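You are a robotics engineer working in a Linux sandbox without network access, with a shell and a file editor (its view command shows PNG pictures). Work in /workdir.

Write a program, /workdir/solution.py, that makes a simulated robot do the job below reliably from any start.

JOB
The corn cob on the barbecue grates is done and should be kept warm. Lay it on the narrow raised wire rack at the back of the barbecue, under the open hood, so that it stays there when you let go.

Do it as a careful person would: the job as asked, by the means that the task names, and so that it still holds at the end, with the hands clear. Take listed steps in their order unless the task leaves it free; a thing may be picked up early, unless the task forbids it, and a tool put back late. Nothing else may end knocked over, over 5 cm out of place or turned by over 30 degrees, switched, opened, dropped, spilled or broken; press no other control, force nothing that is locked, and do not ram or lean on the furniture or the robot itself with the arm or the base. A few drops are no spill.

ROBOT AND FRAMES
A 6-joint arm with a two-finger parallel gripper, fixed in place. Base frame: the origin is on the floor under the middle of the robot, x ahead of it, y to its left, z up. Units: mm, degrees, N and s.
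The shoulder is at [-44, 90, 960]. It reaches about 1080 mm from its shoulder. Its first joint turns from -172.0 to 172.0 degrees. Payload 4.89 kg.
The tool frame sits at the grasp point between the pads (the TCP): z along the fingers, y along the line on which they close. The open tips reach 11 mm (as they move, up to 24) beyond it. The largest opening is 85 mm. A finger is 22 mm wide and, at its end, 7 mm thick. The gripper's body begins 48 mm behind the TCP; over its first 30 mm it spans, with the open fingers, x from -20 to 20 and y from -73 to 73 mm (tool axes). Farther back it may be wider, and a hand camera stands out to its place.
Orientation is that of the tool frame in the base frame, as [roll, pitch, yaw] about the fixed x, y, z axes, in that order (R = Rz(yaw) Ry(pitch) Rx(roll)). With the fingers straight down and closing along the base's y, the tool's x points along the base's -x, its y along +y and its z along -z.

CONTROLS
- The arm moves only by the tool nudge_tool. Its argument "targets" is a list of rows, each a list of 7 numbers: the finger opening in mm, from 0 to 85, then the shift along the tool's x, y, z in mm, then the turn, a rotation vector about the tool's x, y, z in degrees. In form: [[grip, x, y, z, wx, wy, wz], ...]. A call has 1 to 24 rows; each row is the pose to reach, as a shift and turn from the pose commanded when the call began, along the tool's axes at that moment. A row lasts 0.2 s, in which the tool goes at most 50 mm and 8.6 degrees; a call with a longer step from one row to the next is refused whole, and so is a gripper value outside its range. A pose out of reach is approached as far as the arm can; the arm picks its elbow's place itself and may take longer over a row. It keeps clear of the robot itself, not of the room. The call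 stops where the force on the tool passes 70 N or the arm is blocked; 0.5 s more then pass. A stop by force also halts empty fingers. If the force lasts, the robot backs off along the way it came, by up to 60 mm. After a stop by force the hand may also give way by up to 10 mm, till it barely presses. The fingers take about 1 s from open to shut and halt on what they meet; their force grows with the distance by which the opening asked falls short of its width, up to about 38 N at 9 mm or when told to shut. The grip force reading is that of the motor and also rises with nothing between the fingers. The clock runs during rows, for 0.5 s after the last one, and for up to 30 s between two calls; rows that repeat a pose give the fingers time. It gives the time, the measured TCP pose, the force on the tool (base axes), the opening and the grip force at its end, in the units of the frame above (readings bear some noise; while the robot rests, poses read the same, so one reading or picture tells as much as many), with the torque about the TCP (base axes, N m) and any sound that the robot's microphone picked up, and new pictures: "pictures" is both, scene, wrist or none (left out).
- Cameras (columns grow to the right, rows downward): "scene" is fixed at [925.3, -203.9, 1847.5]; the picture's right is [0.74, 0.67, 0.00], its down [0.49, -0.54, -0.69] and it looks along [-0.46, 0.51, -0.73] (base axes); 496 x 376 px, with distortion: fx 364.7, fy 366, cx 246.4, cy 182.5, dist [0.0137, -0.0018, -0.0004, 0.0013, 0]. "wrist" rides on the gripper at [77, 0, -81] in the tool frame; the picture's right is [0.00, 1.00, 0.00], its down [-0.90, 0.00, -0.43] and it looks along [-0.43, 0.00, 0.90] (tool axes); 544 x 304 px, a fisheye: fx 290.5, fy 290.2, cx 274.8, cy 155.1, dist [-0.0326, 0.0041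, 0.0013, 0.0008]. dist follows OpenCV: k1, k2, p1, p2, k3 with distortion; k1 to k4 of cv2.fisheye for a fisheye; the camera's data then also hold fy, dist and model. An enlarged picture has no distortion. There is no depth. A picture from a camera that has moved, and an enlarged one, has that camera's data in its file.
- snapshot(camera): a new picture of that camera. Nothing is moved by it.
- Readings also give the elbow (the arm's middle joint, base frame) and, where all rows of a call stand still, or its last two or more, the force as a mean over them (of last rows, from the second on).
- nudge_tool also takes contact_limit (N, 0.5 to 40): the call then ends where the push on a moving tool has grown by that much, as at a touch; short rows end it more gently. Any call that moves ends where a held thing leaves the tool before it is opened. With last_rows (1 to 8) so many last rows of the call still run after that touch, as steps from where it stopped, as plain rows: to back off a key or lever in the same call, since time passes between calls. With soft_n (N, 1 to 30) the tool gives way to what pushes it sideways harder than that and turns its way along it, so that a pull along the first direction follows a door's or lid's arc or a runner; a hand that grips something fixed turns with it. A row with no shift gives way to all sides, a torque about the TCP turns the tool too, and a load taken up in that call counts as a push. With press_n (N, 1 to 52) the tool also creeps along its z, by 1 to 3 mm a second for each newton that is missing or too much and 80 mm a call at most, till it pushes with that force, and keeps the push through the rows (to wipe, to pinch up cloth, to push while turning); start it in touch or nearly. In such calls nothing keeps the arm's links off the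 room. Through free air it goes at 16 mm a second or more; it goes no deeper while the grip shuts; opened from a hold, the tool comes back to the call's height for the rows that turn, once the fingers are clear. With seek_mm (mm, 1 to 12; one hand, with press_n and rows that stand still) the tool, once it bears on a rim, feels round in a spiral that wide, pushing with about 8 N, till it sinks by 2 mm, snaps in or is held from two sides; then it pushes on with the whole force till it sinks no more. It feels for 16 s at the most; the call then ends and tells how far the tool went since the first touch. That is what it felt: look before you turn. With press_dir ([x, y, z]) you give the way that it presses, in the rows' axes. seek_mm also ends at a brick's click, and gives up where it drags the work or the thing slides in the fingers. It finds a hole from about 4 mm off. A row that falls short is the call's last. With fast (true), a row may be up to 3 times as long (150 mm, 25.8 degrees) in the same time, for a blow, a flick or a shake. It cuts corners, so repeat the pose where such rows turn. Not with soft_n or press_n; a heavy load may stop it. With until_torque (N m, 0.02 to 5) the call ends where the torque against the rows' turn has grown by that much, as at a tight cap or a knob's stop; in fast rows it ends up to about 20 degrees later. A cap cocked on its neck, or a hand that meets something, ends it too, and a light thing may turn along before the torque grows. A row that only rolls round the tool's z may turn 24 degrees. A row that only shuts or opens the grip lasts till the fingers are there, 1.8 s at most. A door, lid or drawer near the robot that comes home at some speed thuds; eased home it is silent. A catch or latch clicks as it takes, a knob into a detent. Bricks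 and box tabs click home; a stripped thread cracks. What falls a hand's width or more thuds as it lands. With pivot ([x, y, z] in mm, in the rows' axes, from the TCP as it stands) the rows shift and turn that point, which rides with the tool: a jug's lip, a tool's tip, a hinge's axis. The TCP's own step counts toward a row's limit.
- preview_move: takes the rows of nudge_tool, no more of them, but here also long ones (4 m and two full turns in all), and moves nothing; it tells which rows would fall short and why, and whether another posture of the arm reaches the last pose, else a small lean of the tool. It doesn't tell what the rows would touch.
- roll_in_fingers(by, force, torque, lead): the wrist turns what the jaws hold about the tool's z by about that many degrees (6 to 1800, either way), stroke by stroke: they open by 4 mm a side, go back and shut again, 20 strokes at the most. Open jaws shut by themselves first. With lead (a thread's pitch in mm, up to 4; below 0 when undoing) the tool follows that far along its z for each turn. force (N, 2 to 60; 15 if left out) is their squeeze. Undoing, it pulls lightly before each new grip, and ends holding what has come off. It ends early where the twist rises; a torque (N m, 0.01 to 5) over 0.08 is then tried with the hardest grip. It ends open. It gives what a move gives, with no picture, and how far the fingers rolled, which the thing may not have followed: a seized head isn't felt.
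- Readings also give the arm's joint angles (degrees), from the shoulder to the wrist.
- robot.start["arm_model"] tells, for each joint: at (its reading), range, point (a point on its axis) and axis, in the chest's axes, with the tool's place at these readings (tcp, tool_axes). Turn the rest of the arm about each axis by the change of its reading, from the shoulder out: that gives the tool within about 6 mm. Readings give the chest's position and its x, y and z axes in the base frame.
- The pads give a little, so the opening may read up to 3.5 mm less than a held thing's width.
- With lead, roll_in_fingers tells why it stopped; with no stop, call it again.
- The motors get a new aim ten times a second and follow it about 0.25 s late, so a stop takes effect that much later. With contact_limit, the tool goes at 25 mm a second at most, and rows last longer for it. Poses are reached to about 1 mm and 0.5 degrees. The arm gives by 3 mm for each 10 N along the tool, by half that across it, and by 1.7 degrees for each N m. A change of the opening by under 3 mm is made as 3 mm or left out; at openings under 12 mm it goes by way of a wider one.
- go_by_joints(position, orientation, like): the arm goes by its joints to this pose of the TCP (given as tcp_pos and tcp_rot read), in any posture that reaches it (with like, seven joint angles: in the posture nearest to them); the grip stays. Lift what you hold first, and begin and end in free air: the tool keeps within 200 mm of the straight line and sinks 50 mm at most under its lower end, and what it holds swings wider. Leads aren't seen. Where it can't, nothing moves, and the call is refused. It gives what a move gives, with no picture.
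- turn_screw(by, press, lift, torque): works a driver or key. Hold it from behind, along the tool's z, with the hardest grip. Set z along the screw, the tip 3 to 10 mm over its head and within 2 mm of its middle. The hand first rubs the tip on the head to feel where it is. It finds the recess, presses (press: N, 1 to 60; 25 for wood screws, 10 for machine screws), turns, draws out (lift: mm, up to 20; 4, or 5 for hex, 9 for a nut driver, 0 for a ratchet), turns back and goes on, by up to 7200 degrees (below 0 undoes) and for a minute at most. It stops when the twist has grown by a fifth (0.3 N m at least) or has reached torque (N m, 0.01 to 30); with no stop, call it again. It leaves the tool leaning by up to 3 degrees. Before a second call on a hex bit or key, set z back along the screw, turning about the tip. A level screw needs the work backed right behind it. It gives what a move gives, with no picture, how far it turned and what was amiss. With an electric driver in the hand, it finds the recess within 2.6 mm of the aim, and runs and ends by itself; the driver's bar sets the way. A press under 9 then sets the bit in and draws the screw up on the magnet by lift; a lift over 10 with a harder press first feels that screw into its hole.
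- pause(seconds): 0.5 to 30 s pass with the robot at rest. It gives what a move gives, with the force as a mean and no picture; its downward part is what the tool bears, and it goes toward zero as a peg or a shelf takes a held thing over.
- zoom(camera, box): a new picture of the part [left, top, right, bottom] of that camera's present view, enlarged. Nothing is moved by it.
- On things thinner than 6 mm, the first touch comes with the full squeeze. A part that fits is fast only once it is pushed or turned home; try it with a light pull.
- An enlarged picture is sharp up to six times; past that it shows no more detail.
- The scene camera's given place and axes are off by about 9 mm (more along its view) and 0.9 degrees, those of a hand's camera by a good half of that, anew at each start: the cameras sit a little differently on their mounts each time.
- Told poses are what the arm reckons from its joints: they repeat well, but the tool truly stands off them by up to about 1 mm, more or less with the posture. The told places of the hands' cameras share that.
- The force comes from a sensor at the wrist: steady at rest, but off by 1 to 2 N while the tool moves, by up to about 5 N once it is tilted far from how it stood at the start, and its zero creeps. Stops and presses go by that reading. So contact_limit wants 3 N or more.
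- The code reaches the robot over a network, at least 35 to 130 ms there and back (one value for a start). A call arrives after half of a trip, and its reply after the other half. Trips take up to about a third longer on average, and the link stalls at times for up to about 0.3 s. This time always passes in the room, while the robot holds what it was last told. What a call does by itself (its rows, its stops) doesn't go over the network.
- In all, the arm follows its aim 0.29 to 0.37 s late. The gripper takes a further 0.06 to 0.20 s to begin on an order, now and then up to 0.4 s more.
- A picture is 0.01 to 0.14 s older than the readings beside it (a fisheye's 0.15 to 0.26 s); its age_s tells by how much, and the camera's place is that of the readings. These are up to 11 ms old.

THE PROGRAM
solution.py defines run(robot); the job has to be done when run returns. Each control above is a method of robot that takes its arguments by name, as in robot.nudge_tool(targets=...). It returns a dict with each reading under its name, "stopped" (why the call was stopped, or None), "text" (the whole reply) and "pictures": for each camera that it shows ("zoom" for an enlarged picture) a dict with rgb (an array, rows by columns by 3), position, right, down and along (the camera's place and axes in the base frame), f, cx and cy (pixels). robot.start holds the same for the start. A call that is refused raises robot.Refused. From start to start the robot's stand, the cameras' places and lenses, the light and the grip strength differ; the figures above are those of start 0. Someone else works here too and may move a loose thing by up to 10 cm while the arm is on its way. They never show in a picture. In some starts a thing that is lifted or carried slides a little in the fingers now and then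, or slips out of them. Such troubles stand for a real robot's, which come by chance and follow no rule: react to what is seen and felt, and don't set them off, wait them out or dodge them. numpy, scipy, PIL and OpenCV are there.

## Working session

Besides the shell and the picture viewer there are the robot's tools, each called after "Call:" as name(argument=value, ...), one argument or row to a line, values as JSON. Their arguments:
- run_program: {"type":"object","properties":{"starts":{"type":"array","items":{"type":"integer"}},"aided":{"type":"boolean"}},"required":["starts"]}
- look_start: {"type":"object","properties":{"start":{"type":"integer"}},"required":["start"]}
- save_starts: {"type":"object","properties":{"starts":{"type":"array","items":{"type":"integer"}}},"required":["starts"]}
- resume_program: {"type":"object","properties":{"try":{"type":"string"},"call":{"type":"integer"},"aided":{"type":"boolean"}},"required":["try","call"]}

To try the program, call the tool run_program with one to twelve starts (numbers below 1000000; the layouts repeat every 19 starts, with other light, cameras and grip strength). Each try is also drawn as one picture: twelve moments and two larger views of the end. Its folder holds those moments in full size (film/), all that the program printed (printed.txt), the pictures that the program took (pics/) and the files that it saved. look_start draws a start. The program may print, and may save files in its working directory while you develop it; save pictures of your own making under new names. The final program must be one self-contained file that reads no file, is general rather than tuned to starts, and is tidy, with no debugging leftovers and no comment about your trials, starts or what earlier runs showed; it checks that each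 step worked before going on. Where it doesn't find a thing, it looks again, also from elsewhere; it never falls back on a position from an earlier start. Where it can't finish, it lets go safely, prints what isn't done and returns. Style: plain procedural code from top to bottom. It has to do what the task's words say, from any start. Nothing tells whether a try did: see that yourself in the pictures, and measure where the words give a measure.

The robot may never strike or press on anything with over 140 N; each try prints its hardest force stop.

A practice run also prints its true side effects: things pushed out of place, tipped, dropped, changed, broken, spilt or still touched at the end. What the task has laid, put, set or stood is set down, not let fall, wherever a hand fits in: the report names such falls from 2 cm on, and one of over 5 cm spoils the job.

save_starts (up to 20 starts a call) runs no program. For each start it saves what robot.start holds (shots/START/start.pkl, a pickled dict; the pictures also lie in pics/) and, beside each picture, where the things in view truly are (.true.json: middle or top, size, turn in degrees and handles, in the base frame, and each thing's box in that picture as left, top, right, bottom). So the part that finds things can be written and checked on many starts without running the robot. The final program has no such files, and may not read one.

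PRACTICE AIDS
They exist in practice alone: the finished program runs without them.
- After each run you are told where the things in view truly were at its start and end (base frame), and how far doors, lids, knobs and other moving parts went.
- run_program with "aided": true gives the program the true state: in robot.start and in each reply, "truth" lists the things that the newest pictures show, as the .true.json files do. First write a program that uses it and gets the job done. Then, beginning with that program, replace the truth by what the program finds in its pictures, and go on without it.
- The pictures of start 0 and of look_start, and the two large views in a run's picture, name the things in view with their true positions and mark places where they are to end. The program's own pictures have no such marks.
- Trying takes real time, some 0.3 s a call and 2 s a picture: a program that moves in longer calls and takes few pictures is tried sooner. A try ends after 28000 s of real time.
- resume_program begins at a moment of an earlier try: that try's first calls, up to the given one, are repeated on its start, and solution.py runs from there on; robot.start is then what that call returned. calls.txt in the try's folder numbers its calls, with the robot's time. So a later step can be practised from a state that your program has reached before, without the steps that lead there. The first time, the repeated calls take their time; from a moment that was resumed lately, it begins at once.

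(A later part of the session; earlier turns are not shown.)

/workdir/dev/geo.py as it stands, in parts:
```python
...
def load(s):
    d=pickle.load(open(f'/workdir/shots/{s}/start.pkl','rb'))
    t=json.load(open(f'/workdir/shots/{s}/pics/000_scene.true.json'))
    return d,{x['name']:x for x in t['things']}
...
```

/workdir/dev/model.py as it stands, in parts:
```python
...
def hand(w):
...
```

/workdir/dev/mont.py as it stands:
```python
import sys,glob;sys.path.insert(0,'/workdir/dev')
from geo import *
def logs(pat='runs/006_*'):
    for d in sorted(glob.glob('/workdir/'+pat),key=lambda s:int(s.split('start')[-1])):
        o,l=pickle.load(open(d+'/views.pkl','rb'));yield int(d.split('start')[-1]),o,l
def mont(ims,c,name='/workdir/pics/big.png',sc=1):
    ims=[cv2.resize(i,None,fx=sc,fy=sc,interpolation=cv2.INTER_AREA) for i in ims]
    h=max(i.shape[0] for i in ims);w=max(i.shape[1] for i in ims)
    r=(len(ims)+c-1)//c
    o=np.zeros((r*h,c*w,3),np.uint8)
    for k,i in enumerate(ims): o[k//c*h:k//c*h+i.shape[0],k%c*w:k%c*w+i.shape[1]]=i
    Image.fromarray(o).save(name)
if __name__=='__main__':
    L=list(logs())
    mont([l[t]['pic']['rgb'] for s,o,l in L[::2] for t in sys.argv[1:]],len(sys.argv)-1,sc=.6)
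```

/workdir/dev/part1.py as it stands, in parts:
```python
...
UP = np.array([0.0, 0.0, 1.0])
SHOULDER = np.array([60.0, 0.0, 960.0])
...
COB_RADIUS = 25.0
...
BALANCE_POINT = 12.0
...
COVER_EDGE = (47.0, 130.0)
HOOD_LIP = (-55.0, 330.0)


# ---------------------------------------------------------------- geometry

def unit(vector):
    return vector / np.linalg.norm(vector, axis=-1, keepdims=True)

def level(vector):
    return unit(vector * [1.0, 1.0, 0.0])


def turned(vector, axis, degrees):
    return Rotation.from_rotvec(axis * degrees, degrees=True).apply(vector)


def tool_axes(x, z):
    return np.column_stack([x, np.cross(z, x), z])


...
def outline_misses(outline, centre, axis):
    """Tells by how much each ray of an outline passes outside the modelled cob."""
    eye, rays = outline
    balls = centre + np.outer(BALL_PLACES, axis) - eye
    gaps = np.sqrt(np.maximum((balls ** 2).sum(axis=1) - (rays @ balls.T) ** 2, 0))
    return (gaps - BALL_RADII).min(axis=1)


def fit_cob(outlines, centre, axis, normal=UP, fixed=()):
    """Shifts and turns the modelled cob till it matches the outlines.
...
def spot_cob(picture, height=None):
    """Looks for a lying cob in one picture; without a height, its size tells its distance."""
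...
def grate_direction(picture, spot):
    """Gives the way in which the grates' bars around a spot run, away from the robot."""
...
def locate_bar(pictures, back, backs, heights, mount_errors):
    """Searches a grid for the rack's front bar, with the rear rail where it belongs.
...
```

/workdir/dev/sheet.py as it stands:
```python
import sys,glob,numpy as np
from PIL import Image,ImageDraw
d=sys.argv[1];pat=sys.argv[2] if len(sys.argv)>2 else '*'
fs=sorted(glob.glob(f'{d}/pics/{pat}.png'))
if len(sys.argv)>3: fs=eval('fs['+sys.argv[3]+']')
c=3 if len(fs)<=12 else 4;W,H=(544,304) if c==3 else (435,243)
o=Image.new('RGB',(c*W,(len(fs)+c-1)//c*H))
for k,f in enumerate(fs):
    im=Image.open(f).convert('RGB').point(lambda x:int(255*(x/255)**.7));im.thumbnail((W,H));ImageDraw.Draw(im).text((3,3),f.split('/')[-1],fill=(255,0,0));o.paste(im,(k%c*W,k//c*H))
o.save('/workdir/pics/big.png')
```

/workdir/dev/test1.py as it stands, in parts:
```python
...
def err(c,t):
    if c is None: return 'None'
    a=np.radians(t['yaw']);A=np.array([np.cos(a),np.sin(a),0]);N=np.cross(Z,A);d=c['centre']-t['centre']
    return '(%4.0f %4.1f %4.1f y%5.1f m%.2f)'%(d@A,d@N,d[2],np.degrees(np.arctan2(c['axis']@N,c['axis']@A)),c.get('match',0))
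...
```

View /workdir/start0/pics/000_scene.png

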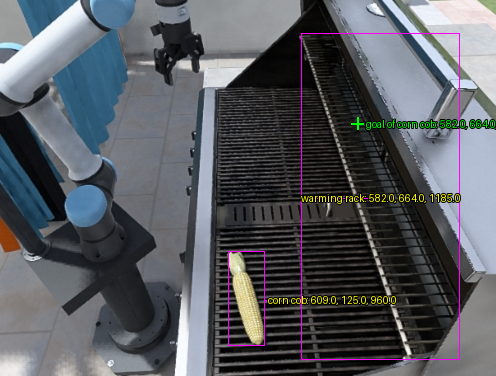

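```bash
cd /workdir; cat dev/rack1.py; echo ----; cat dev/test1.py; ls runs/006_start1 runs/006_start1/film; cat runs/006_start1/calls.txt | cut -c1-200 | head -50; cat runs/006_start1/printed.txt | cut -c1-250; python3 -c "
import sys;sys.path.insert(0,'dev')
from geo import *
d,t=load(0)
print(d.keys()); print(d['pictures']['wrist'].keys()); print(d['arm_model']); print(t)
"
```

```text
import sys;sys.path.insert(0,'/workdir/dev')
from mont import *
from scipy import ndimage as ndi
U,V,Z=B.T
TH=np.radians(np.arange(-10,130,.1))
def profile(p):
    T,P=np.meshgrid(TH,np.radians(np.arange(-3,28,.3)))
    d=np.cos(P)[...,None]*(np.sin(T)[...,None]*V-np.cos(T)[...,None]*Z)+np.sin(P)[...,None]*U
    uv=proj(p,p['position']+d.reshape(-1,3)).reshape(*T.shape,2).astype(np.float32)
    uv[d@p['along']<.2]=-10
    g=cv2.remap(p['rgb'].astype(np.float32).mean(-1),uv[...,0],uv[...,1],cv2.INTER_LINEAR,borderValue=np.nan)
    g=np.nanmedian(g,0) if 0 else np.median(np.nan_to_num(g),0)
    return g
rows=[]
for s,o,l in logs():
    vv,zz=np.meshgrid(np.arange(-300,250,1.),np.arange(1000,1400,1.))
    S=[]
    for k in range(5):
        p=l[f'rack{k}']['pic'];c=(p['position']-o)@B
        g=profile(p)
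        th=np.arctan2(vv-c[1],c[2]-zz);rg=np.hypot(vv-c[1],c[2]-zz)
        g=np.sqrt(ndi.gaussian_filter1d(g,1.5))
        f=lambda a:np.interp(a,TH,g)
        w=10/np.maximum(rg,50)
        mid=(f(th-w*.3)+f(th)+f(th+w*.3))/3
        S.append(mid-.5*(f(th-w)+f(th+w)))
    out=[s]
    for ks in ([0,1,2],[0,1,2,3,4],[2,3,4]):
        T=np.prod([np.clip(S[k],.05,None) for k in ks],0)**(1/len(ks))
        i=np.unravel_index(T.argmax(),T.shape);m=(np.hypot(vv-vv[i],zz-zz[i])>40)
        out+=[(int(vv[i]),int(zz[i]),round(float(T[i]),1),round(float(T[m].max()),1))]
    print(out)
    rows.append(cv2.applyColorMap(np.clip(np.prod([np.clip(S[k],.05,None) for k in range(5)],0)**.2*70,0,255).astype(np.uint8)[::-1].copy(),cv2.COLORMAP_JET)[...,::-1])
mont(rows[:6],3)
----
import sys,time;sys.path.insert(0,'/workdir/dev')
from mont import *
import part1 as S
U,V,Z=B.T
def err(c,t):
    if c is None: return 'None'
    a=np.radians(t['yaw']);A=np.array([np.cos(a),np.sin(a),0]);N=np.cross(Z,A);d=c['centre']-t['centre']
    return '(%4.0f %4.1f %4.1f y%5.1f m%.2f)'%(d@A,d@N,d[2],np.degrees(np.arctan2(c['axis']@N,c['axis']@A)),c.get('match',0))
def ang(b): return 'None' if b is None else '%.1f'%(np.degrees(np.arctan2(b[1],b[0]))-45)
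if __name__=='__main__':
  for s in range(19):
    d,t=load(s);t=t['corn cob'];t0=time.time()
    a=S.spot_cob(d['pictures']['scene']);b=S.spot_cob(d['pictures']['wrist']);C=np.array(t['centre'])-25*Z
    print(s,err(a,t),err(b,t),ang(S.grate_direction(d['pictures']['scene'],C)),ang(S.grate_direction(d['pictures']['wrist'],C)),'%.1fs'%(time.time()-t0))
  for s,o,l in logs():
    r={k:S.spot_cob(l[k]['pic']) for k in ('cob40','cob0','cobnear','back','back2','scene')}
    c,a=S.fit_cob([r['cob40']['outline'],r['cob0']['outline']],r['cob0']['centre'],r['cob0']['axis'],fixed=('pitch',))
    print(s,'J',err(dict(centre=c,axis=a),l['cob0']['cob']),*[err(r[k],l[k]['cob']) for k in ('cob0','back','back2','scene')])
runs/006_start1:
calls.txt
film
film.png
pics
printed.txt
solution.py
views.pkl

runs/006_start1/film:
00_0s.png
01_7s.png
02_13s.png
03_20s.png
04_25s.png
05_31s.png
06_31s.png
07_37s.png
08_42s.png
09_48s.png
10_50s.png
11_50s.png
1 4.0 s nudge_tool
2 4.0 s snapshot
3 7.1 s nudge_tool
4 7.1 s snapshot
5 8.4 s nudge_tool
6 8.5 s snapshot
7 9.8 s nudge_tool
8 9.8 s snapshot
9 11.6 s nudge_tool
10 11.6 s snapshot
11 13.3 s nudge_tool
12 13.4 s snapshot
13 15.9 s nudge_tool
14 18.0 s nudge_tool
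15 18.0 s snapshot
16 19.9 s nudge_tool
17 20.0 s snapshot
18 21.3 s nudge_tool
19 21.4 s snapshot
20 22.3 s nudge_tool
21 25.2 s nudge_tool
22 27.5 s nudge_tool
23 27.6 s snapshot
24 29.1 s nudge_tool
25 29.1 s snapshot
26 31.2 s nudge_tool
27 31.2 s snapshot
28 34.4 s nudge_tool
29 34.4 s snapshot
30 37.0 s nudge_tool
31 37.1 s snapshot
32 40.0 s nudge_tool
33 40.1 s snapshot
34 42.3 s nudge_tool
35 42.3 s snapshot
36 43.5 s nudge_tool
37 43.5 s snapshot
38 46.4 s nudge_tool
39 48.1 s nudge_tool
40 48.2 s snapshot
41 49.7 s nudge_tool
42 49.8 s snapshot
43 49.8 s snapshot
hover t 4.0 uvz 401 -363 960.0 yaw -33.0 tilt 0 h 51.0 inhand [ -6.   1. 301.] w 85.0 0.1 Fz 0.7 
cob40 t 18.0 uvz 401 -363 960.0 yaw -33.0 tilt 0 h 51.0 inhand [ -0.   1. 170.] w 85.0 0.1 Fz 1.1 
cob0 t 19.9 uvz 401 -363 960.0 yaw -33.0 tilt 0 h 51.0 inhand [ -0.   0. 170.] w 85.0 0.0 Fz 0.8 
cobnear t 21.3 uvz 401 -363 960.0 yaw -33.0 tilt 0 h 51.0 inhand [10.  0. 61.] w 85.0 0.0 Fz 0.6 
shut t 27.5 uvz 401 -363 960.0 yaw -33.0 tilt 0 h 51.0 inhand [10. -0.  6.] w 48.0 32.4 Fz 0.6 
up t 29.1 uvz 400 -363 1019.0 yaw -33.0 tilt 1 h 53.0 inhand [11. -0.  7.] w 48.0 33.0 Fz -2.5 
mid t 31.2 uvz 289 -248 1043.0 yaw -45.0 tilt 15 h 63.0 inhand [10. -0.  7.] w 48.0 31.9 Fz -1.5 
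front t 34.4 uvz 20 -168 1239.0 yaw -46.0 tilt 49 h 75.0 inhand [11.  0.  9.] w 48.0 31.0 Fz -1.9 
near t 37.0 uvz 21 -83 1226.0 yaw -46.0 tilt 49 h 75.0 inhand [11.  0.  9.] w 48.0 31.5 Fz -0.8 
in t 40.0 uvz 19 -52 1217.0 yaw -46.0 tilt 49 h 73.0 inhand [11.  0.  8.] w 48.0 31.7 Fz -1.3 
touch t 42.3 uvz 18 -49 1209.0 yaw -46.0 tilt 49 h 73.0 inhand [11.  1.  9.] w 48.0 30.7 Fz -1.0 stopped in row 8: the force on the tool changed by as much as was aske
open t 43.5 uvz 19 -45 1205.0 yaw -46.0 tilt 34 h 76.0 inhand [11.  1. 16.] w 56.2 0.1 Fz 3.7 
back t 48.1 uvz 19 -45 1205.0 yaw -46.0 tilt 34 h 76.0 inhand [ 11.  58. 112.] w 84.6 0.0 Fz 1.3 
back2 t 49.7 uvz 19 -45 1205.0 yaw -46.0 tilt 34 h 76.0 inhand [ 10.   3. 196.] w 84.6 0.1 Fz 0.7 
scene t 49.7 uvz 19 -45 1205.0 yaw -46.0 tilt 34 h 76.0 inhand [ 10.   3. 196.] w 84.6 0.1 Fz 0.7 
dict_keys(['stopped', 'text', 'time_s', 'tcp_pos', 'tcp_rot', 'ft_force', 'moment', 'grip_width', 'gripper_force', 'joint angles', 'elbow', 'chest position', 'chest axes', 'pictures', 'arm_model'])
dict_keys(['position', 'right', 'down', 'along', 'f', 'cx', 'cy', 'fy', 'dist', 'model', 'age_s', 'rgb'])
{'at': [49.2, -12.89, 0.0, 71.18, 58.21, 89.95, 49.11], 'range': [[-170.0, 170.0], [-95.0, 112.0], [0.0, 0.0], [2.0, 164.0], [-66.0, 273.0], [-170.0, 170.0], [-175.0, 175.0]], 'point': [[60.0, 0.0, 0.0], [-44.5, 90.2, 0.0], [-44.5, 90.2, 0.0], [-7.2, -67.2, 414.3], [210.7, 185.3, 620.3], [114.5, 268.2, 620.3], [179.7, 343.9, 520.2]], 'axis': [[0.0, 0.0, 1.0], [-0.757, 0.6534, 0.0], [0.0, 0.0, 0.0], [-0.757, 0.6534, 0.0], [0.757, -0.6534, 0.0], [-0.6534, -0.757, 0.0014], [-0.0016, -0.0005, -1.0]], 'slides': [False, False, False, False, False, False, False], 'tcp': [179.5, 343.8, 378.1], 'tool_axes': [[-1.0, -0.0015, 0.0016], [-0.0015, 1.0,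 -0.0005], [-0.0016, -0.0005, -1.0]]}
{'corn cob': {'name': 'corn cob', 'centre': [609.0, 125.0, 960.0], 'size': [250.0, 51.0, 51.0], 'yaw': -33.0, 'tilt': 0, 'foot_top_z': [934.0, 985.0], 'box': [228, 251, 264, 345]}, 'warming rack': {'name': 'warming rack', 'centre': [582.0, 664.0, 1185.0], 'size': [1293.0, 173.0, 36.0], 'yaw': -45.0, 'tilt': 0, 'foot_top_z': [1167.0, 1203.0], 'box': [301, 33, 459, 359]}}
```

```bash
cd /workdir; sed -n '/^def run/,$p' runs/006_start1/solution.py; python3 dev/sheet.py runs/006_start1 '*' 2:
```

```text
def run(robot):
    r=robot.start
    t={x['name']:x for x in r['truth']}
    o=np.array(t['warming rack']['centre'][:2]+[0.])
    C=np.array(t['corn cob']['centre'])
    log={}
    def snap(tag,r,cam='wrist',say=True):
        s=robot.snapshot(camera=cam)
        x=[x for x in s['truth'] if x['name']=='corn cob'];x=x[0] if x else None
        log[tag]=dict(pic=s['pictures'][cam],cob=x,pose=pose(r),w=r['grip_width'])
        if say:
            if x:
                P,R=pose(r);q=np.array(x['centre'])-o
                print(tag,'t',r['time_s'],'uvz',round(q@U),round(q@V),q[2],'yaw',x['yaw'],'tilt',x['tilt'],'h',x['foot_top_z'][1]-x['foot_top_z'][0],'inhand',((np.array(x['centre'])-P)@R).round(),'w',r['grip_width'],r['gripper_force'],'Fz',r['ft_force'][2],(r['stopped'] or '')[:70])
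            else: print(tag,'unseen',r['grip_width'],r['stopped'])
        pickle.dump((o,log),open('views.pkl','wb'))
        return x
    r=move(robot,r,C+300*Z,R_(0,12),85);snap('hover',r)
    ub=(np.array([60,0,0])-o)@U+40
    for k,(v,z,tl) in enumerate([(-362,1380,60),(-362,1280,70),(-362,1190,80),(-200,1240,65),(-140,1330,35)]):
        r=move(robot,r,o+ub*U+v*V+z*Z,R_(tl),85);snap(f'rack{k}',r,say=False)
        if r['stopped']: show('STOP',r)
    r=move(robot,r,o+250*U-362*V+1250*Z,R_(30),85)
    R=R_(40,12);r=move(robot,r,C-170*R[:,2],R,85);x=snap('cob40',r)
    if x: C=np.array(x['centre']);yaw=x['yaw']+45
    R=R_(0,yaw);r=move(robot,r,C-170*R[:,2],R,85);x=snap('cob0',r)
    C=np.array(x['centre']);R=R_(0,x['yaw']+45)
    a=-R[:,0]
    d=15
    G=C+10*a+(tip(49)-d)*Z
    r=move(robot,r,G+55*Z,R,85);x=snap('cobnear',r)
    C=np.array(x['centre']);R=R_(0,x['yaw']+45);a=-R[:,0];G=C+10*a+(tip(49)-d)*Z
    r=move(robot,r,G+55*Z,R,85)
    r=move(robot,r,G,R,85,contact_limit=8)
    r=hold(robot,0);snap('shut',r)
    r=move(robot,r,G+60*Z,R,0,step=20);snap('up',r)
    w=r['grip_width']
    rho=45;v0=-50;u0=ub+40
    R=R_(rho);off=-R[:,2]*(tip(w)-d)
    r=move(robot,r,o+300*U-250*V+1050*Z,R_(15),0,step=30);snap('mid',r)
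    r=move(robot,r,o+u0*U-170*V+1240*Z+off,R,0,step=30);snap('front',r)
    r=move(robot,r,o+u0*U-85*V+1228*Z+off,R,0,step=20);snap('near',r)
    r=move(robot,r,o+u0*U+(v0-3)*V+1218*Z+off,R,0,contact_limit=4);snap('in',r)
    if r['grip_width']>30:
        r=move(robot,r,o+u0*U+v0*V+1190*Z+off,R,0,step=1.5,contact_limit=3);snap('touch',r)
        r=hold(robot,w+8);snap('open',r)
        r=move(robot,r,pose(r)[0]-R[:,2]*40,R,w+8,step=4)
    r=move(robot,r,pose(r)[0]-V*80,R,85,step=20);snap('back',r)
    R=R_(70);r=move(robot,r,o+u0*U-230*V+1270*Z,R,85);snap('back2',r)
    snap('scene',r,'scene')
```

View /workdir/pics/big.png

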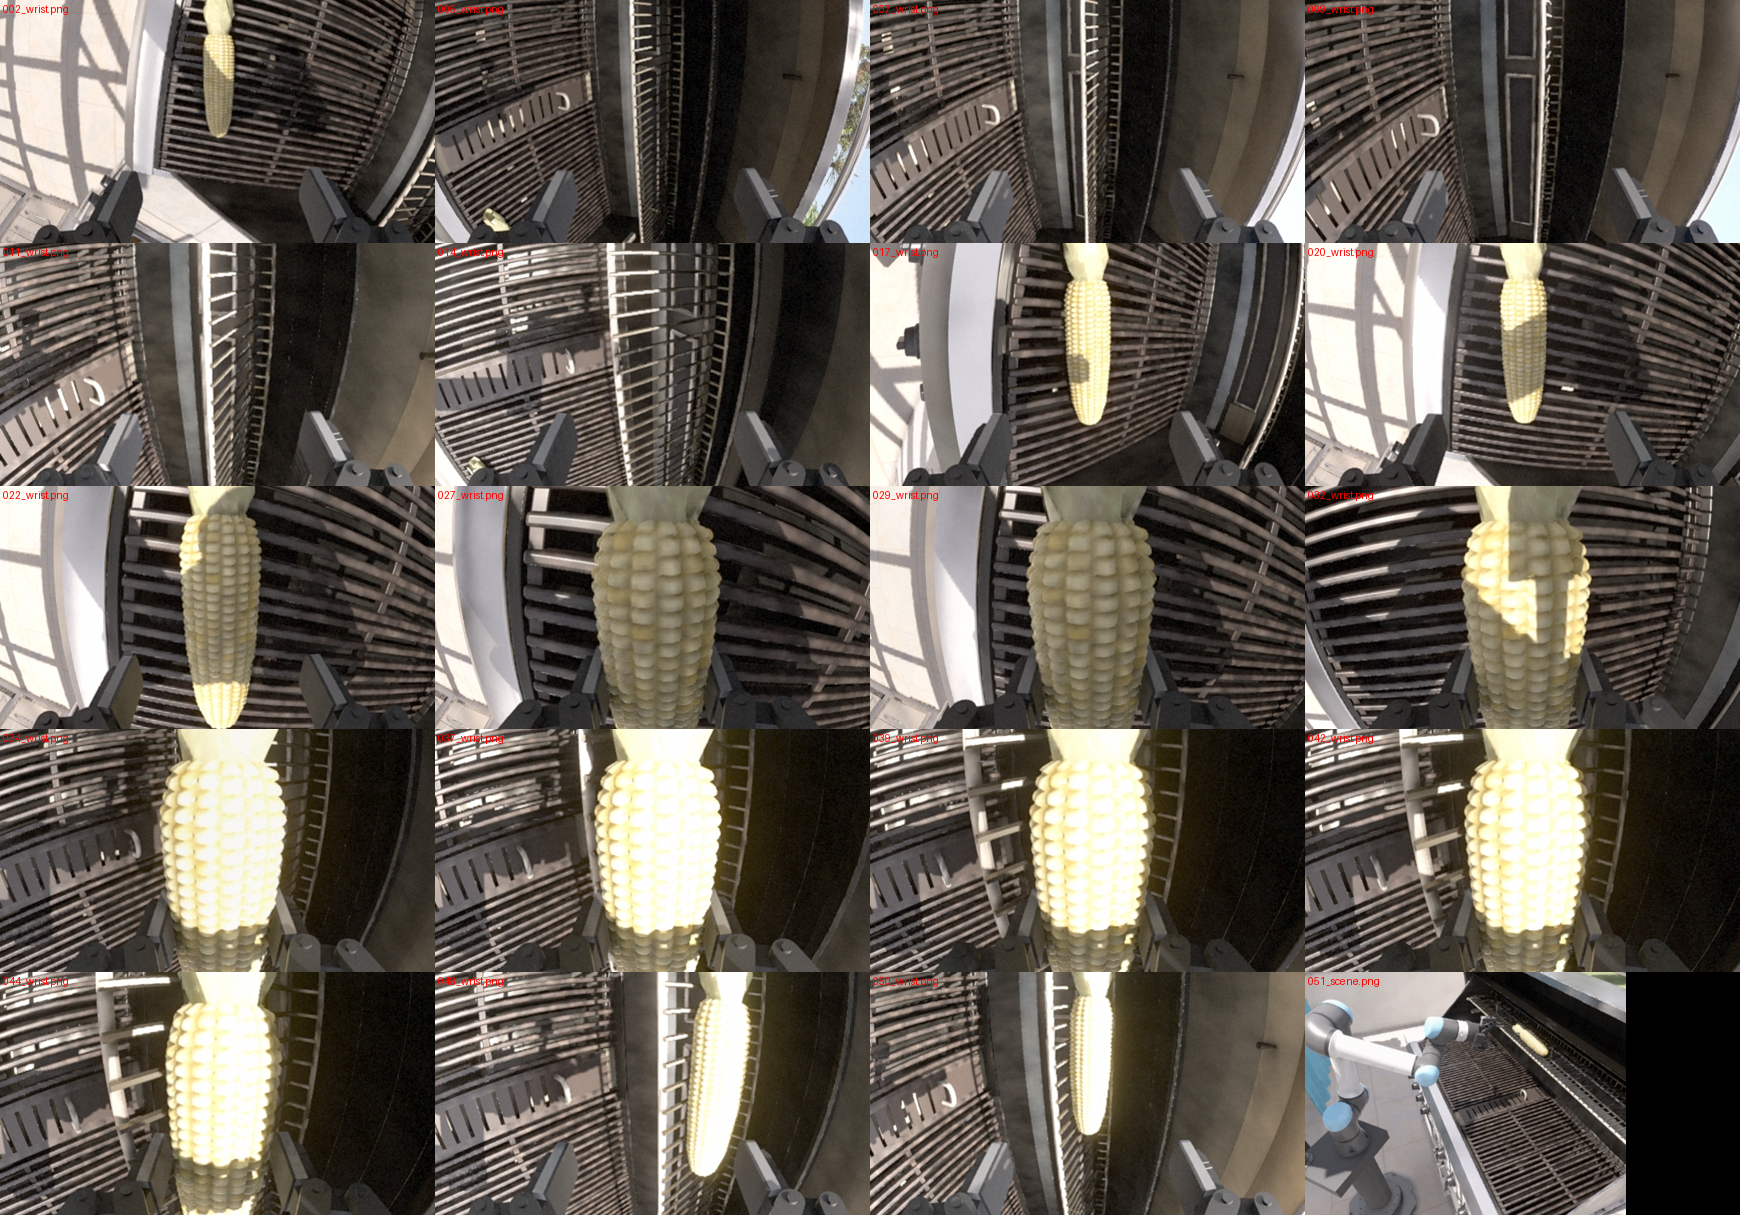

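```bash
cd /workdir; cat > dev/test2.py <<'E'
import sys,time;sys.path.insert(0,'/workdir/dev')
from test1 import *
for s,o,l in logs():
    t0=time.time()
    P=[l[f'rack{k}']['pic'] for k in range(5)]
    r=S.locate_bar(P[:3],V,o@V+np.arange(-280,200,2.),np.arange(1050,1320,2.),[0.])
    f=S.locate_bar(P,V,r[0]+np.arange(-25,25,.5),r[1]+np.arange(-25,25,.5),[0.,0.])
    print(s,'bar %.0f %.0f q%.2f %.2f | %.1f %.1f q%.2f %.2f'%(r[0]-o@V,r[1],r[3],r[4],f[0]-o@V,f[1],f[3],f[4]),*[k+err(S.spot_cob(l[k]['pic'],l[k]['cob']['centre'][2]),l[k]['cob']) for k in ('cob0','cobnear','shut','back')],'%.1f'%(time.time()-t0))
E
python3 dev/test2.py
```

```text
1 bar -88 1170 q6.10 3.28 | -84.0 1169.0 q6.45 3.38 cob0(  -0 -2.7  0.0 y  0.3 m1.00) cobnear(   3 -0.5  0.0 y  0.0 m1.00) shut(  -0  0.8  0.0 y  0.1 m0.96) back(  -3 -7.8  0.0 y -1.9 m0.83) 1.1
2 bar -90 1176 q5.31 4.48 | -82.5 1173.5 q5.72 4.69 cob0(  -1 -0.5  0.0 y -0.3 m1.00) cobnear(   1  0.3  0.0 y -0.4 m1.00) shut(  -2  1.8  0.0 y  0.8 m0.95) back(  -1  0.3  0.0 y -3.9 m0.96) 1.0
3 bar -84 1170 q6.35 3.57 | -82.5 1170.0 q6.79 3.67 cob0(  -6 -1.2  0.0 y -0.3 m1.00) cobnear(  -4  0.9  0.0 y -0.3 m0.99) shut(  -0  1.7  0.0 y -0.8 m0.88) back(  -0  0.9  0.0 y -1.7 m0.91) 1.6
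4 bar -72 1180 q5.44 4.06 | -77.0 1179.0 q5.24 3.11 cob0(   1  9.1  0.0 y -0.4 m1.00) cobnear(   4  7.7  0.0 y -0.8 m0.99) shut(   1  9.0  0.0 y -0.1 m0.90) back(   3 16.0  0.0 y -4.3 m0.90) 1.0
5 bar -92 1168 q6.03 3.64 | -85.0 1166.0 q6.22 3.62 cob0( -13 -5.5  0.0 y -0.2 m1.00) cobnear( -12 -4.4  0.0 y -0.2 m0.87) shut(  -8 -3.3  0.0 y -0.2 m0.72) back( -15  0.7  0.0 y -5.1 m0.89) 1.1
6 bar -90 1170 q6.12 3.20 | -84.5 1168.5 q6.61 3.16 cob0(  -1 -2.4  0.0 y  0.2 m0.98) cobnear(   1 -1.0  0.0 y  0.1 m0.99) shut( -70  6.5  0.0 y -7.2 m0.84) back(  10 -16.6  0.0 y-12.7 m0.71) 1.1
8 bar -88 1174 q5.34 3.94 | -83.0 1172.0 q5.67 3.38 cob0(  -1  1.4  0.0 y  0.1 m1.00) cobnear(   1  1.6  0.0 y  0.2 m1.00) shut( -73  2.2  0.0 y -1.6 m0.68) back(  -1 12.7  0.0 y -6.5 m0.81) 1.1
9 bar -90 1176 q5.43 4.22 | -83.5 1173.5 q5.98 3.87 cob0(  -2 -1.0  0.0 y  0.1 m1.00) cobnear(  -1 -1.6  0.0 y -0.2 m1.00) shut(  -0 -1.6  0.0 y  0.1 m0.97) back(  -3  0.0  0.0 y -1.8 m0.98) 1.1
10 bar -84 1166 q6.55 2.87 | -85.5 1167.0 q7.07 2.95 cob0(   1 -6.6  0.0 y -0.1 m1.00) cobnear(  -0 -4.8  0.0 y -0.3 m0.99) shut(   1 -2.9  0.0 y  0.9 m0.92) back(  -0 -5.6  0.0 y -2.9 m0.92) 0.9
12 bar -94 1166 q5.49 4.01 | -88.0 1165.0 q5.50 3.39 cob0(  -8 -8.1  0.0 y  0.0 m1.00) cobnear(  48 -7.0  0.0 y177.2 m0.95) shut( -10 -6.8  0.0 y -0.4 m0.74) back(  -7 -15.8  0.0 y -7.3 m0.88) 1.0
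14 bar -82 1172 q4.94 4.15 | -81.0 1171.5 q5.77 4.34 cob0(   3  0.7  0.0 y -0.6 m1.00) cobnear(   2  2.7  0.0 y -0.8 m1.00) shut(   6 -0.7  0.0 y -3.3 m0.82) back(   8  4.6  0.0 y -2.1 m0.96) 0.9
16 bar -84 1180 q6.75 2.88 | -82.0 1178.5 q6.62 2.35 cob0(  -2  5.6  0.0 y  0.6 m0.99) cobnear(  -4  4.8  0.0 y -0.3 m0.98) shut(  -3  8.1  0.0 y  0.7 m0.90) back(  12 27.9  0.0 y -6.3 m0.85) 1.1
```

```bash
cd /workdir; cat > dev/part2.py <<'E'


# ---------------------------------------------------------------- moving and looking
# "now" holds the robot's newest readings, "site" what is known of the barbecue.

def pose_of(now):
    axes = Rotation.from_euler("xyz", now["tcp_rot"], degrees=True).as_matrix()
    return np.array(now["tcp_pos"], float), axes


def place_at(site, along, back, up):
    return site["bar"] + along * site["along"] + back * site["back"] + up * UP


def site_place(site, point):
    return np.array([site["along"], site["back"], UP]) @ (point - site["bar"])


def leaning(site, tilt, rolled=False):
    """Gives the tool's axes with the fingers tilted from straight down toward the back."""
    return tool_axes(site["along"] if rolled else -site["along"], turned(-UP, site["along"], tilt))


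def glide(robot, now, position, axes, grip, step=30.0, **options):
    """Moves straight to a pose, easing in and out. Gives why it was stopped, or None."""
    for _ in range(4):
        start, start_axes = pose_of(now)
        shift = (position - start) @ start_axes
        turn = Rotation.from_matrix(start_axes.T @ axes).as_rotvec(degrees=True)
        count = int(max(np.linalg.norm(shift) / step, np.linalg.norm(turn) / 5.5)) + 2
        times = np.linspace(0, 1, min(count, 24) + 1)[1:]
        shares = min(1, 24 / count) * times ** 2 * (3 - 2 * times)
        now.update(robot.nudge_tool(targets=[[grip, *(s * shift), *(s * turn)] for s in shares], **options))
        if now["stopped"] or count <= 24:
            break
    return now["stopped"]


def travel(robot, now, position, axes, grip=OPEN, step=30.0):
    """Moves the empty hand through free air."""
    stopped = glide(robot, now, position, axes, grip, step)
    if stopped or np.linalg.norm(pose_of(now)[0] - position) > 30:
        raise RuntimeError(f"the arm did not get where it should ({stopped or 'out of reach'})")


def set_fingers(robot, now, grip):
    now.update(robot.nudge_tool(targets=[[grip, 0, 0, 0, 0, 0, 0]]))


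def roll_over(robot, now):
    """Rolls the empty hand by half a turn, the way that the last joint has room for."""
    way = -np.sign(now["joint angles"][-1]) or 1.0
    now.update(robot.nudge_tool(targets=[[OPEN, 0, 0, 0, 0, 0, way * 18.0 * k] for k in range(1, 11)]))


def look(robot, now, mount_error=0.0):
    """Takes a wrist picture once the arm has settled."""
    now.update(robot.pause(seconds=0.5))
    picture = dict(robot.snapshot(camera="wrist")["pictures"]["wrist"])
    picture["position"] = np.array(picture["position"]) + mount_error * np.array(picture["right"])
    return picture


def is_holding(now):
    return 1.3 * COB_RADIUS < now["grip_width"] < 2.4 * COB_RADIUS


# ---------------------------------------------------------------- the steps

def first_sight(robot, now):
    """Finds the cob and the way the barbecue faces, looking round if need be."""
    home, home_axes = pose_of(now)
    outward = level(home - SHOULDER)
    for swing, tilt in ((0, 0), (-30, 0), (30, 0), (0, 25), (-55, 0), (55, 0)):
        if swing or tilt:
            ahead = turned(outward, UP, swing)
            axes = turned(turned(home_axes.T, UP, swing), np.cross(ahead, UP), tilt).T
            travel(robot, now, SHOULDER + turned(home - SHOULDER, UP, swing), axes)
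        pictures = [robot.snapshot(camera="scene")["pictures"]["scene"], look(robot, now)]
        for cob in filter(None, map(spot_cob, pictures)):
            for picture in pictures:
                back = grate_direction(picture, cob["centre"] - COB_RADIUS * UP)
                if back is not None:
                    return cob, back
    raise RuntimeError("the cob was not found on the grates")


def survey_rack(robot, now, cob, back):
    """Measures the rack's front bar from several sides, and the wrist camera's mounting."""
    along = np.cross(back, UP)
    for aside in (60.0, -30.0, 150.0):
        ahead = min((cob["centre"] - SHOULDER) @ back, 520.0)
        height = cob["centre"][2]
        foot = SHOULDER * [1, 1, 0] + aside * along
        site = {"along": along, "back": back}
        pictures = []
        for rise, tilt in ((420, 60), (320, 70), (230, 80)):
            travel(robot, now, foot + ahead * back + (height + rise) * UP, leaning(site, tilt))
            pictures.append(look(robot, now))
        backs = foot @ back + ahead + np.arange(100, 600, 2.0)
        b, h, _, front, rear = locate_bar(pictures, back, backs, height + np.arange(100, 340, 2.0), [0.0])
        print('rough',b,h,front,rear)
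        if front < 2.5 or rear < 1.5:
            continue
        site["bar"] = foot + (b - foot @ back) * back + h * UP
        for rolled, views in ((False, NEAR_VIEWS), (True, NEAR_VIEWS)):
            for near, rise, tilt in views:
                travel(robot, now, place_at(site, 0, near, rise), leaning(site, tilt, rolled))
                pictures.append(look(robot, now))
            roll_over(robot, now)
        steps = np.arange(-24, 24.1, 0.75)
        b, h, site["mount error"], front, _ = locate_bar(pictures, back, b + steps, h + steps, steps[12:-12])
        print('fine',b,h,site["mount error"],front)
        site["bar"] = foot + (b - foot @ back) * back + h * UP
        if front > 2.5:
            return site
    raise RuntimeError("the warming rack was not found")


def grasp_axes(site, cob, tilt):
    """Gives the tool's axes for fingers that close across the cob, tilted toward the back."""
    x = cob["axis"] * -np.sign(cob["axis"] @ (site["along"] + 0.6 * site["back"]))
    return turned(tool_axes(x, -UP).T, site["along"], tilt).T


def measure_cob(robot, now, site, cob):
    """Looks at the cob from the front and from above. Gives its place, or None."""
    for _ in range(3):
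        sights = []
        for tilt in (40, 0):
            axes = grasp_axes(site, cob, tilt)
            travel(robot, now, cob["centre"] - 170 * axes[:, 2], axes)
            cob = spot_cob(look(robot, now, site["mount error"]))
            if cob is None:
                return None
            sights.append(cob["outline"])
        centre, axis = fit_cob(sights, cob["centre"], cob["axis"], fixed=("pitch",))
        if all(np.median(abs(outline_misses(sight, centre, axis))) < 3 for sight in sights):
            return {"centre": centre, "axis": axis}
    return None


def pick_cob(robot, now, site, cob):
    """Takes the cob at its balance point and lifts it. Tells whether it is in the hand."""
    axes = grasp_axes(site, cob, 0)
    grasp = cob["centre"] + BALANCE_POINT * cob["axis"] - COB_AHEAD * axes[:, 2]
    travel(robot, now, grasp - 55 * axes[:, 2], axes)
    look(robot, now, site["mount error"])
    if glide(robot, now, grasp, axes, OPEN, contact_limit=8):
        return False
    look(robot, now, site["mount error"])
    set_fingers(robot, now, 0)
    if not is_holding(now):
        return False
    glide(robot, now, grasp + 70 * UP, axes, 0, step=15)
    return is_holding(now)


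def carry_cob(robot, now, site):
    """Carries the cob over the grates and up to the rack's front. Tells whether it is still held."""
    low = site_place(site, pose_of(now)[0])[2] + 30
    for place, tilt in (((0, -150, low), 25), ((0, -90, 75), LAY_TILT), ((0, -5, 80), LAY_TILT)):
        if glide(robot, now, place_at(site, *place), leaning(site, tilt), 0, step=25) or not is_holding(now):
            return False
    return True


def lay_cob(robot, now, site):
    axes = leaning(site, LAY_TILT)
    stopped = glide(robot, now, place_at(site, 0, 43, 32), axes, 0, step=3.5, contact_limit=3)
    print('touch', site_place(site, pose_of(now)[0]).round(1), stopped)
    position = pose_of(now)[0]
    grip = now["grip_width"] + 8
    set_fingers(robot, now, grip)
    look(robot, now)
    travel(robot, now, position - 45 * axes[:, 2], axes, grip, step=5)
    travel(robot, now, place_at(site, 0, -85, 75), axes, grip)


def centre_cob(robot, now, site):
    axes = leaning(site, 60)
    travel(robot, now, place_at(site, 0, -40, 45), axes, 0)
    set_fingers(robot, now, 0)
    travel(robot, now, place_at(site, 0, -5, 28) - 24.5 * axes[:, 2], axes, 0)
    stopped = glide(robot, now, place_at(site, 0, 45, 28) - 24.5 * axes[:, 2], axes, 0, step=3, contact_limit=8)
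    print('push', site_place(site, pose_of(now)[0]).round(1), stopped, now['ft_force'])
    travel(robot, now, place_at(site, 0, -60, 60), axes, 0, step=15)


def run(robot):
    now = dict(robot.start)
    cob, back = first_sight(robot, now)
    site = survey_rack(robot, now, cob, back)
    DBG['site']=site
    cob = measure_cob(robot, now, site, cob)
    DBG['cob']=cob
    pick_cob(robot, now, site, cob)
    carry_cob(robot, now, site)
    lay_cob(robot, now, site)
    set_fingers(robot, now, OPEN)
    look(robot, now, site["mount error"])
    centre_cob(robot, now, site)
    for near, rise, tilt in ((-60,60,60),(-125,60,70),(-85,110,50)):
        travel(robot, now, place_at(site, 0, near, rise), leaning(site, tilt))
        look(robot, now, site["mount error"])
    robot.snapshot(camera='scene')
E
python3 - <<'E'
s=open('/workdir/dev/part1.py').read()
s=s.replace('''HOOD_LIP = (-55.0, 330.0)
''','''HOOD_LIP = (-55.0, 330.0)

OPEN = 85.0
COB_AHEAD = 6.0  # how far the held cob's axis lies beyond the TCP
LAY_TILT = 45.0
NEAR_VIEWS = ((-60, 160, 35), (-70, 110, 55), (-125, 35, 75))
''')
open('/workdir/dev/part1.py','w').write(s)
E
cat > dev/spy.py <<'E'


# ---- practice harness
import pickle
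DBG={}
_U=np.array([.5**.5,-.5**.5,0]);_V=np.array([.5**.5,.5**.5,0])
class Spy:
    def __init__(s,r):
        s.r=r;s.start=r.start;s.Refused=r.Refused;s.log=[];s.last=None
        t={x['name']:x for x in r.start.get('truth',[])}
        s.o=np.array(t['warming rack']['centre'][:2]+[0.]) if t else None
    def __getattr__(s,n):
        f=getattr(s.r,n)
        def g(**k):
            a=f(**k)
            if a.get('stopped'): print('  [stop t%.0f]'%a['time_s'],a['stopped'][:90],a['ft_force'],a['grip_width'])
            if 'tcp_pos' in a: s.now={q:v for q,v in a.items() if q not in('pictures','text','truth')}
            if n=='snapshot':
                x=[x for x in a.get('truth',[]) if x['name']=='corn cob'];x=x[0] if x else None
                s.log.append(dict(cam=k['camera'],pic=a['pictures'][k['camera']],cob=x,now=getattr(s,'now',None)))
                if x:
                    q=np.array(x['centre'])-s.o;m=(round(q@_U),round(q@_V),round(q[2]),round(x['yaw']+45))
                    if s.last is None or max(abs(np.subtract(m,s.last)))>1: print('  [cob pic%d]'%(len(s.log)-1),m);s.last=m
            return a
        return g
_run=run
def run(robot):
    s=Spy(robot)
    try: _run(s)
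    finally:
        if s.o is not None:
            pickle.dump((s.o,s.log,DBG),open('log.pkl','wb'))
            if 'site' in DBG:
                q=DBG['site']['bar']-s.o;b=DBG['site']['back']
                print('  [bar] u %.0f v %.1f z %.1f yaw %.1f mount %.1f'%(q@_U,q@_V,q[2],np.degrees(np.arctan2(b[1],b[0]))-45,DBG['site']['mount error']),'t',s.now['time_s'])
E
cat dev/part1.py dev/part2.py dev/spy.py > solution.py; python3 -c "import solution"
```

```text
(no output)
```

Call:
run_program(
  starts=[4,12],
  aided=true,
)

```text
start 4: the program crashed; ended at 97 s after 73 calls; force stops 0; side effects: none; picture: runs/009_start4/film.png
truly, at the start (base frame, mm): corn cob middle [609.0, 195.0, 960.0], turned -33.0 degrees; warming rack middle [582.0, 735.0, 1185.0], turned -45.0 degrees
truly, at the end (base frame, mm): corn cob middle [717.0, 575.0, 1205.0], turned -37.0 degrees; warming rack middle [582.0, 735.0, 1185.0], turned -45.0 degrees; grill hood middle [633.0, 784.0, 1358.0], turned to 95.0 degrees (shut 0.0, open 95.0); grill grate middle [636.0, 402.0, 925.0], turned -45.0 degrees; smoker lid middle [514.0, 523.0, 949.0], turned -45.0 degrees; smoker box middle [514.0, 523.0, 903.0], turned -45.0 degrees
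truly, parts that move: grill hood turns from 0 (shut) to 95 (open) degrees: 95 at the start, 95 to 95 on the way, 95 at the end; fourth burner knob turns from 0 (shut) to 180 (open) degrees: 0 at the start, 0 to 0 on the way, 0 at the end; third burner knob turns from 0 (shut) to 180 (open) degrees: 0 at the start, 0 to 0 on the way, 0 at the end; right igniter button slides from 0 (shut) to 5 (open) mm: -0 at the start, -0 to -0 on the way, -0 at the end; right rear burner knob turns from 0 (shut) to 180 (open) degrees: 0 at the start, 0 to 0 on the way, 0 at the end
  [cob pic0] (401, -363, 960, 12)
rough 857.5589702610553 1180.9236555740035 4.873656957450915 3.7435031410629787
fine 850.8089702610553 1171.9236555740035 -8.25 5.987773915196792
  [stop t69] stopped in row 17: the force on the tool changed by as much as was asked; the commanded po [2.6, 1.9, 1.8] 48.0
touch [-0.5 31.2 43.4] stopped in row 17: the force on the tool changed by as much as was asked; the commanded pose now lies on the row's line, as far along as the tool got
  [cob pic15] (210, -42, 1205, 0)
push [ 0.4 24.  40.8] None [2.0, -1.1, 1.3]
  [cob pic17] (209, -18, 1205, 8)
Traceback (most recent call last):
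  File "solution.py", line 486, in run
    pickle.dump((s.o,s.log,DBG),open('log.pkl','wb'))
    ~~~~~~~~~~~^^^^^^^^^^^^^^^^^^^^^^^^^^^^^^^^^^^^^^
AttributeError: Can't get local object 'Spy.__getattr__.<locals>.g'

start 12: the program crashed; ended at 93 s after 73 calls; force stops 0; side effects: none; picture: runs/009_start12/film.png
truly, at the start (base frame, mm): corn cob middle [680.0, 125.0, 960.0], turned -33.0 degrees; warming rack middle [653.0, 664.0, 1185.0], turned -45.0 degrees
truly, at the end (base frame, mm): corn cob middle [718.0, 572.0, 1205.0], turned -47.0 degrees; warming rack middle [653.0, 664.0, 1185.0], turned -45.0 degrees; grill hood middle [704.0, 713.0, 1358.0], turned to 95.0 degrees (shut 0.0, open 95.0); smoker lid middle [585.0, 453.0, 949.0], turned -45.0 degrees; smoker box middle [585.0, 453.0, 903.0], turned -45.0 degrees; grill grate middle [707.0, 331.0, 925.0], turned -45.0 degrees; grill grate middle [426.0, 611.0, 925.0], turned -45.0 degrees
truly, parts that move: third burner knob turns from 0 (shut) to 180 (open) degrees: 0 at the start, 0 to 0 on the way, 0 at the end; grill hood turns from 0 (shut) to 95 (open) degrees: 95 at the start, 95 to 95 on the way, 95 at the end; fourth burner knob turns from 0 (shut) to 180 (open) degrees: 0 at the start, 0 to 0 on the way, 0 at the end; right rear burner knob turns from 0 (shut) to 180 (open) degrees: 0 at the start, 0 to 0 on the way, 0 at the end
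  [cob pic0] (400, -362, 960, 12)
rough 842.734950243287 1165.899598379645 7.146898410743121 3.828681235721491
fine 847.984950243287 1171.149598379645 6.75 6.1418106041546245
  [stop t67] stopped in row 17: the force on the tool changed by as much as was asked; the commanded po [0.8, 0.4, -1.1] 47.9
touch [-0.  33.1 44.2] stopped in row 17: the force on the tool changed by as much as was asked; the commanded pose now lies on the row's line, as far along as the tool got
  [cob pic15] (110, -35, 1205, 1)
push [ 0.1 23.3 40.5] None [-0.2, -0.8, -2.5]
  [cob pic17] (111, -19, 1205, -2)
Traceback (most recent call last):
  File "solution.py", line 486, in run
    pickle.dump((s.o,s.log,DBG),open('log.pkl','wb'))
    ~~~~~~~~~~~^^^^^^^^^^^^^^^^^^^^^^^^^^^^^^^^^^^^^^
AttributeError: Can't get local object 'Spy.__getattr__.<locals>.g'
```

```bash
cd /workdir; sed -i 's/s.log=\[\];s.last=None/s.log=[];s.last=None;s.now=None/' dev/spy.py; sed -i "s/, 'rough'//; /print('rough'/d; /print('fine'/d; s/round(1), stopped)/round(1))/" dev/part2.py; sed -i "s/a\['stopped'\]\[:90\]/a['stopped'][:60]/" dev/spy.py; cat dev/part1.py dev/part2.py dev/spy.py > solution.py; python3 dev/sheet.py runs/009_start4 '*' 3:
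```

```text
(no output)
```

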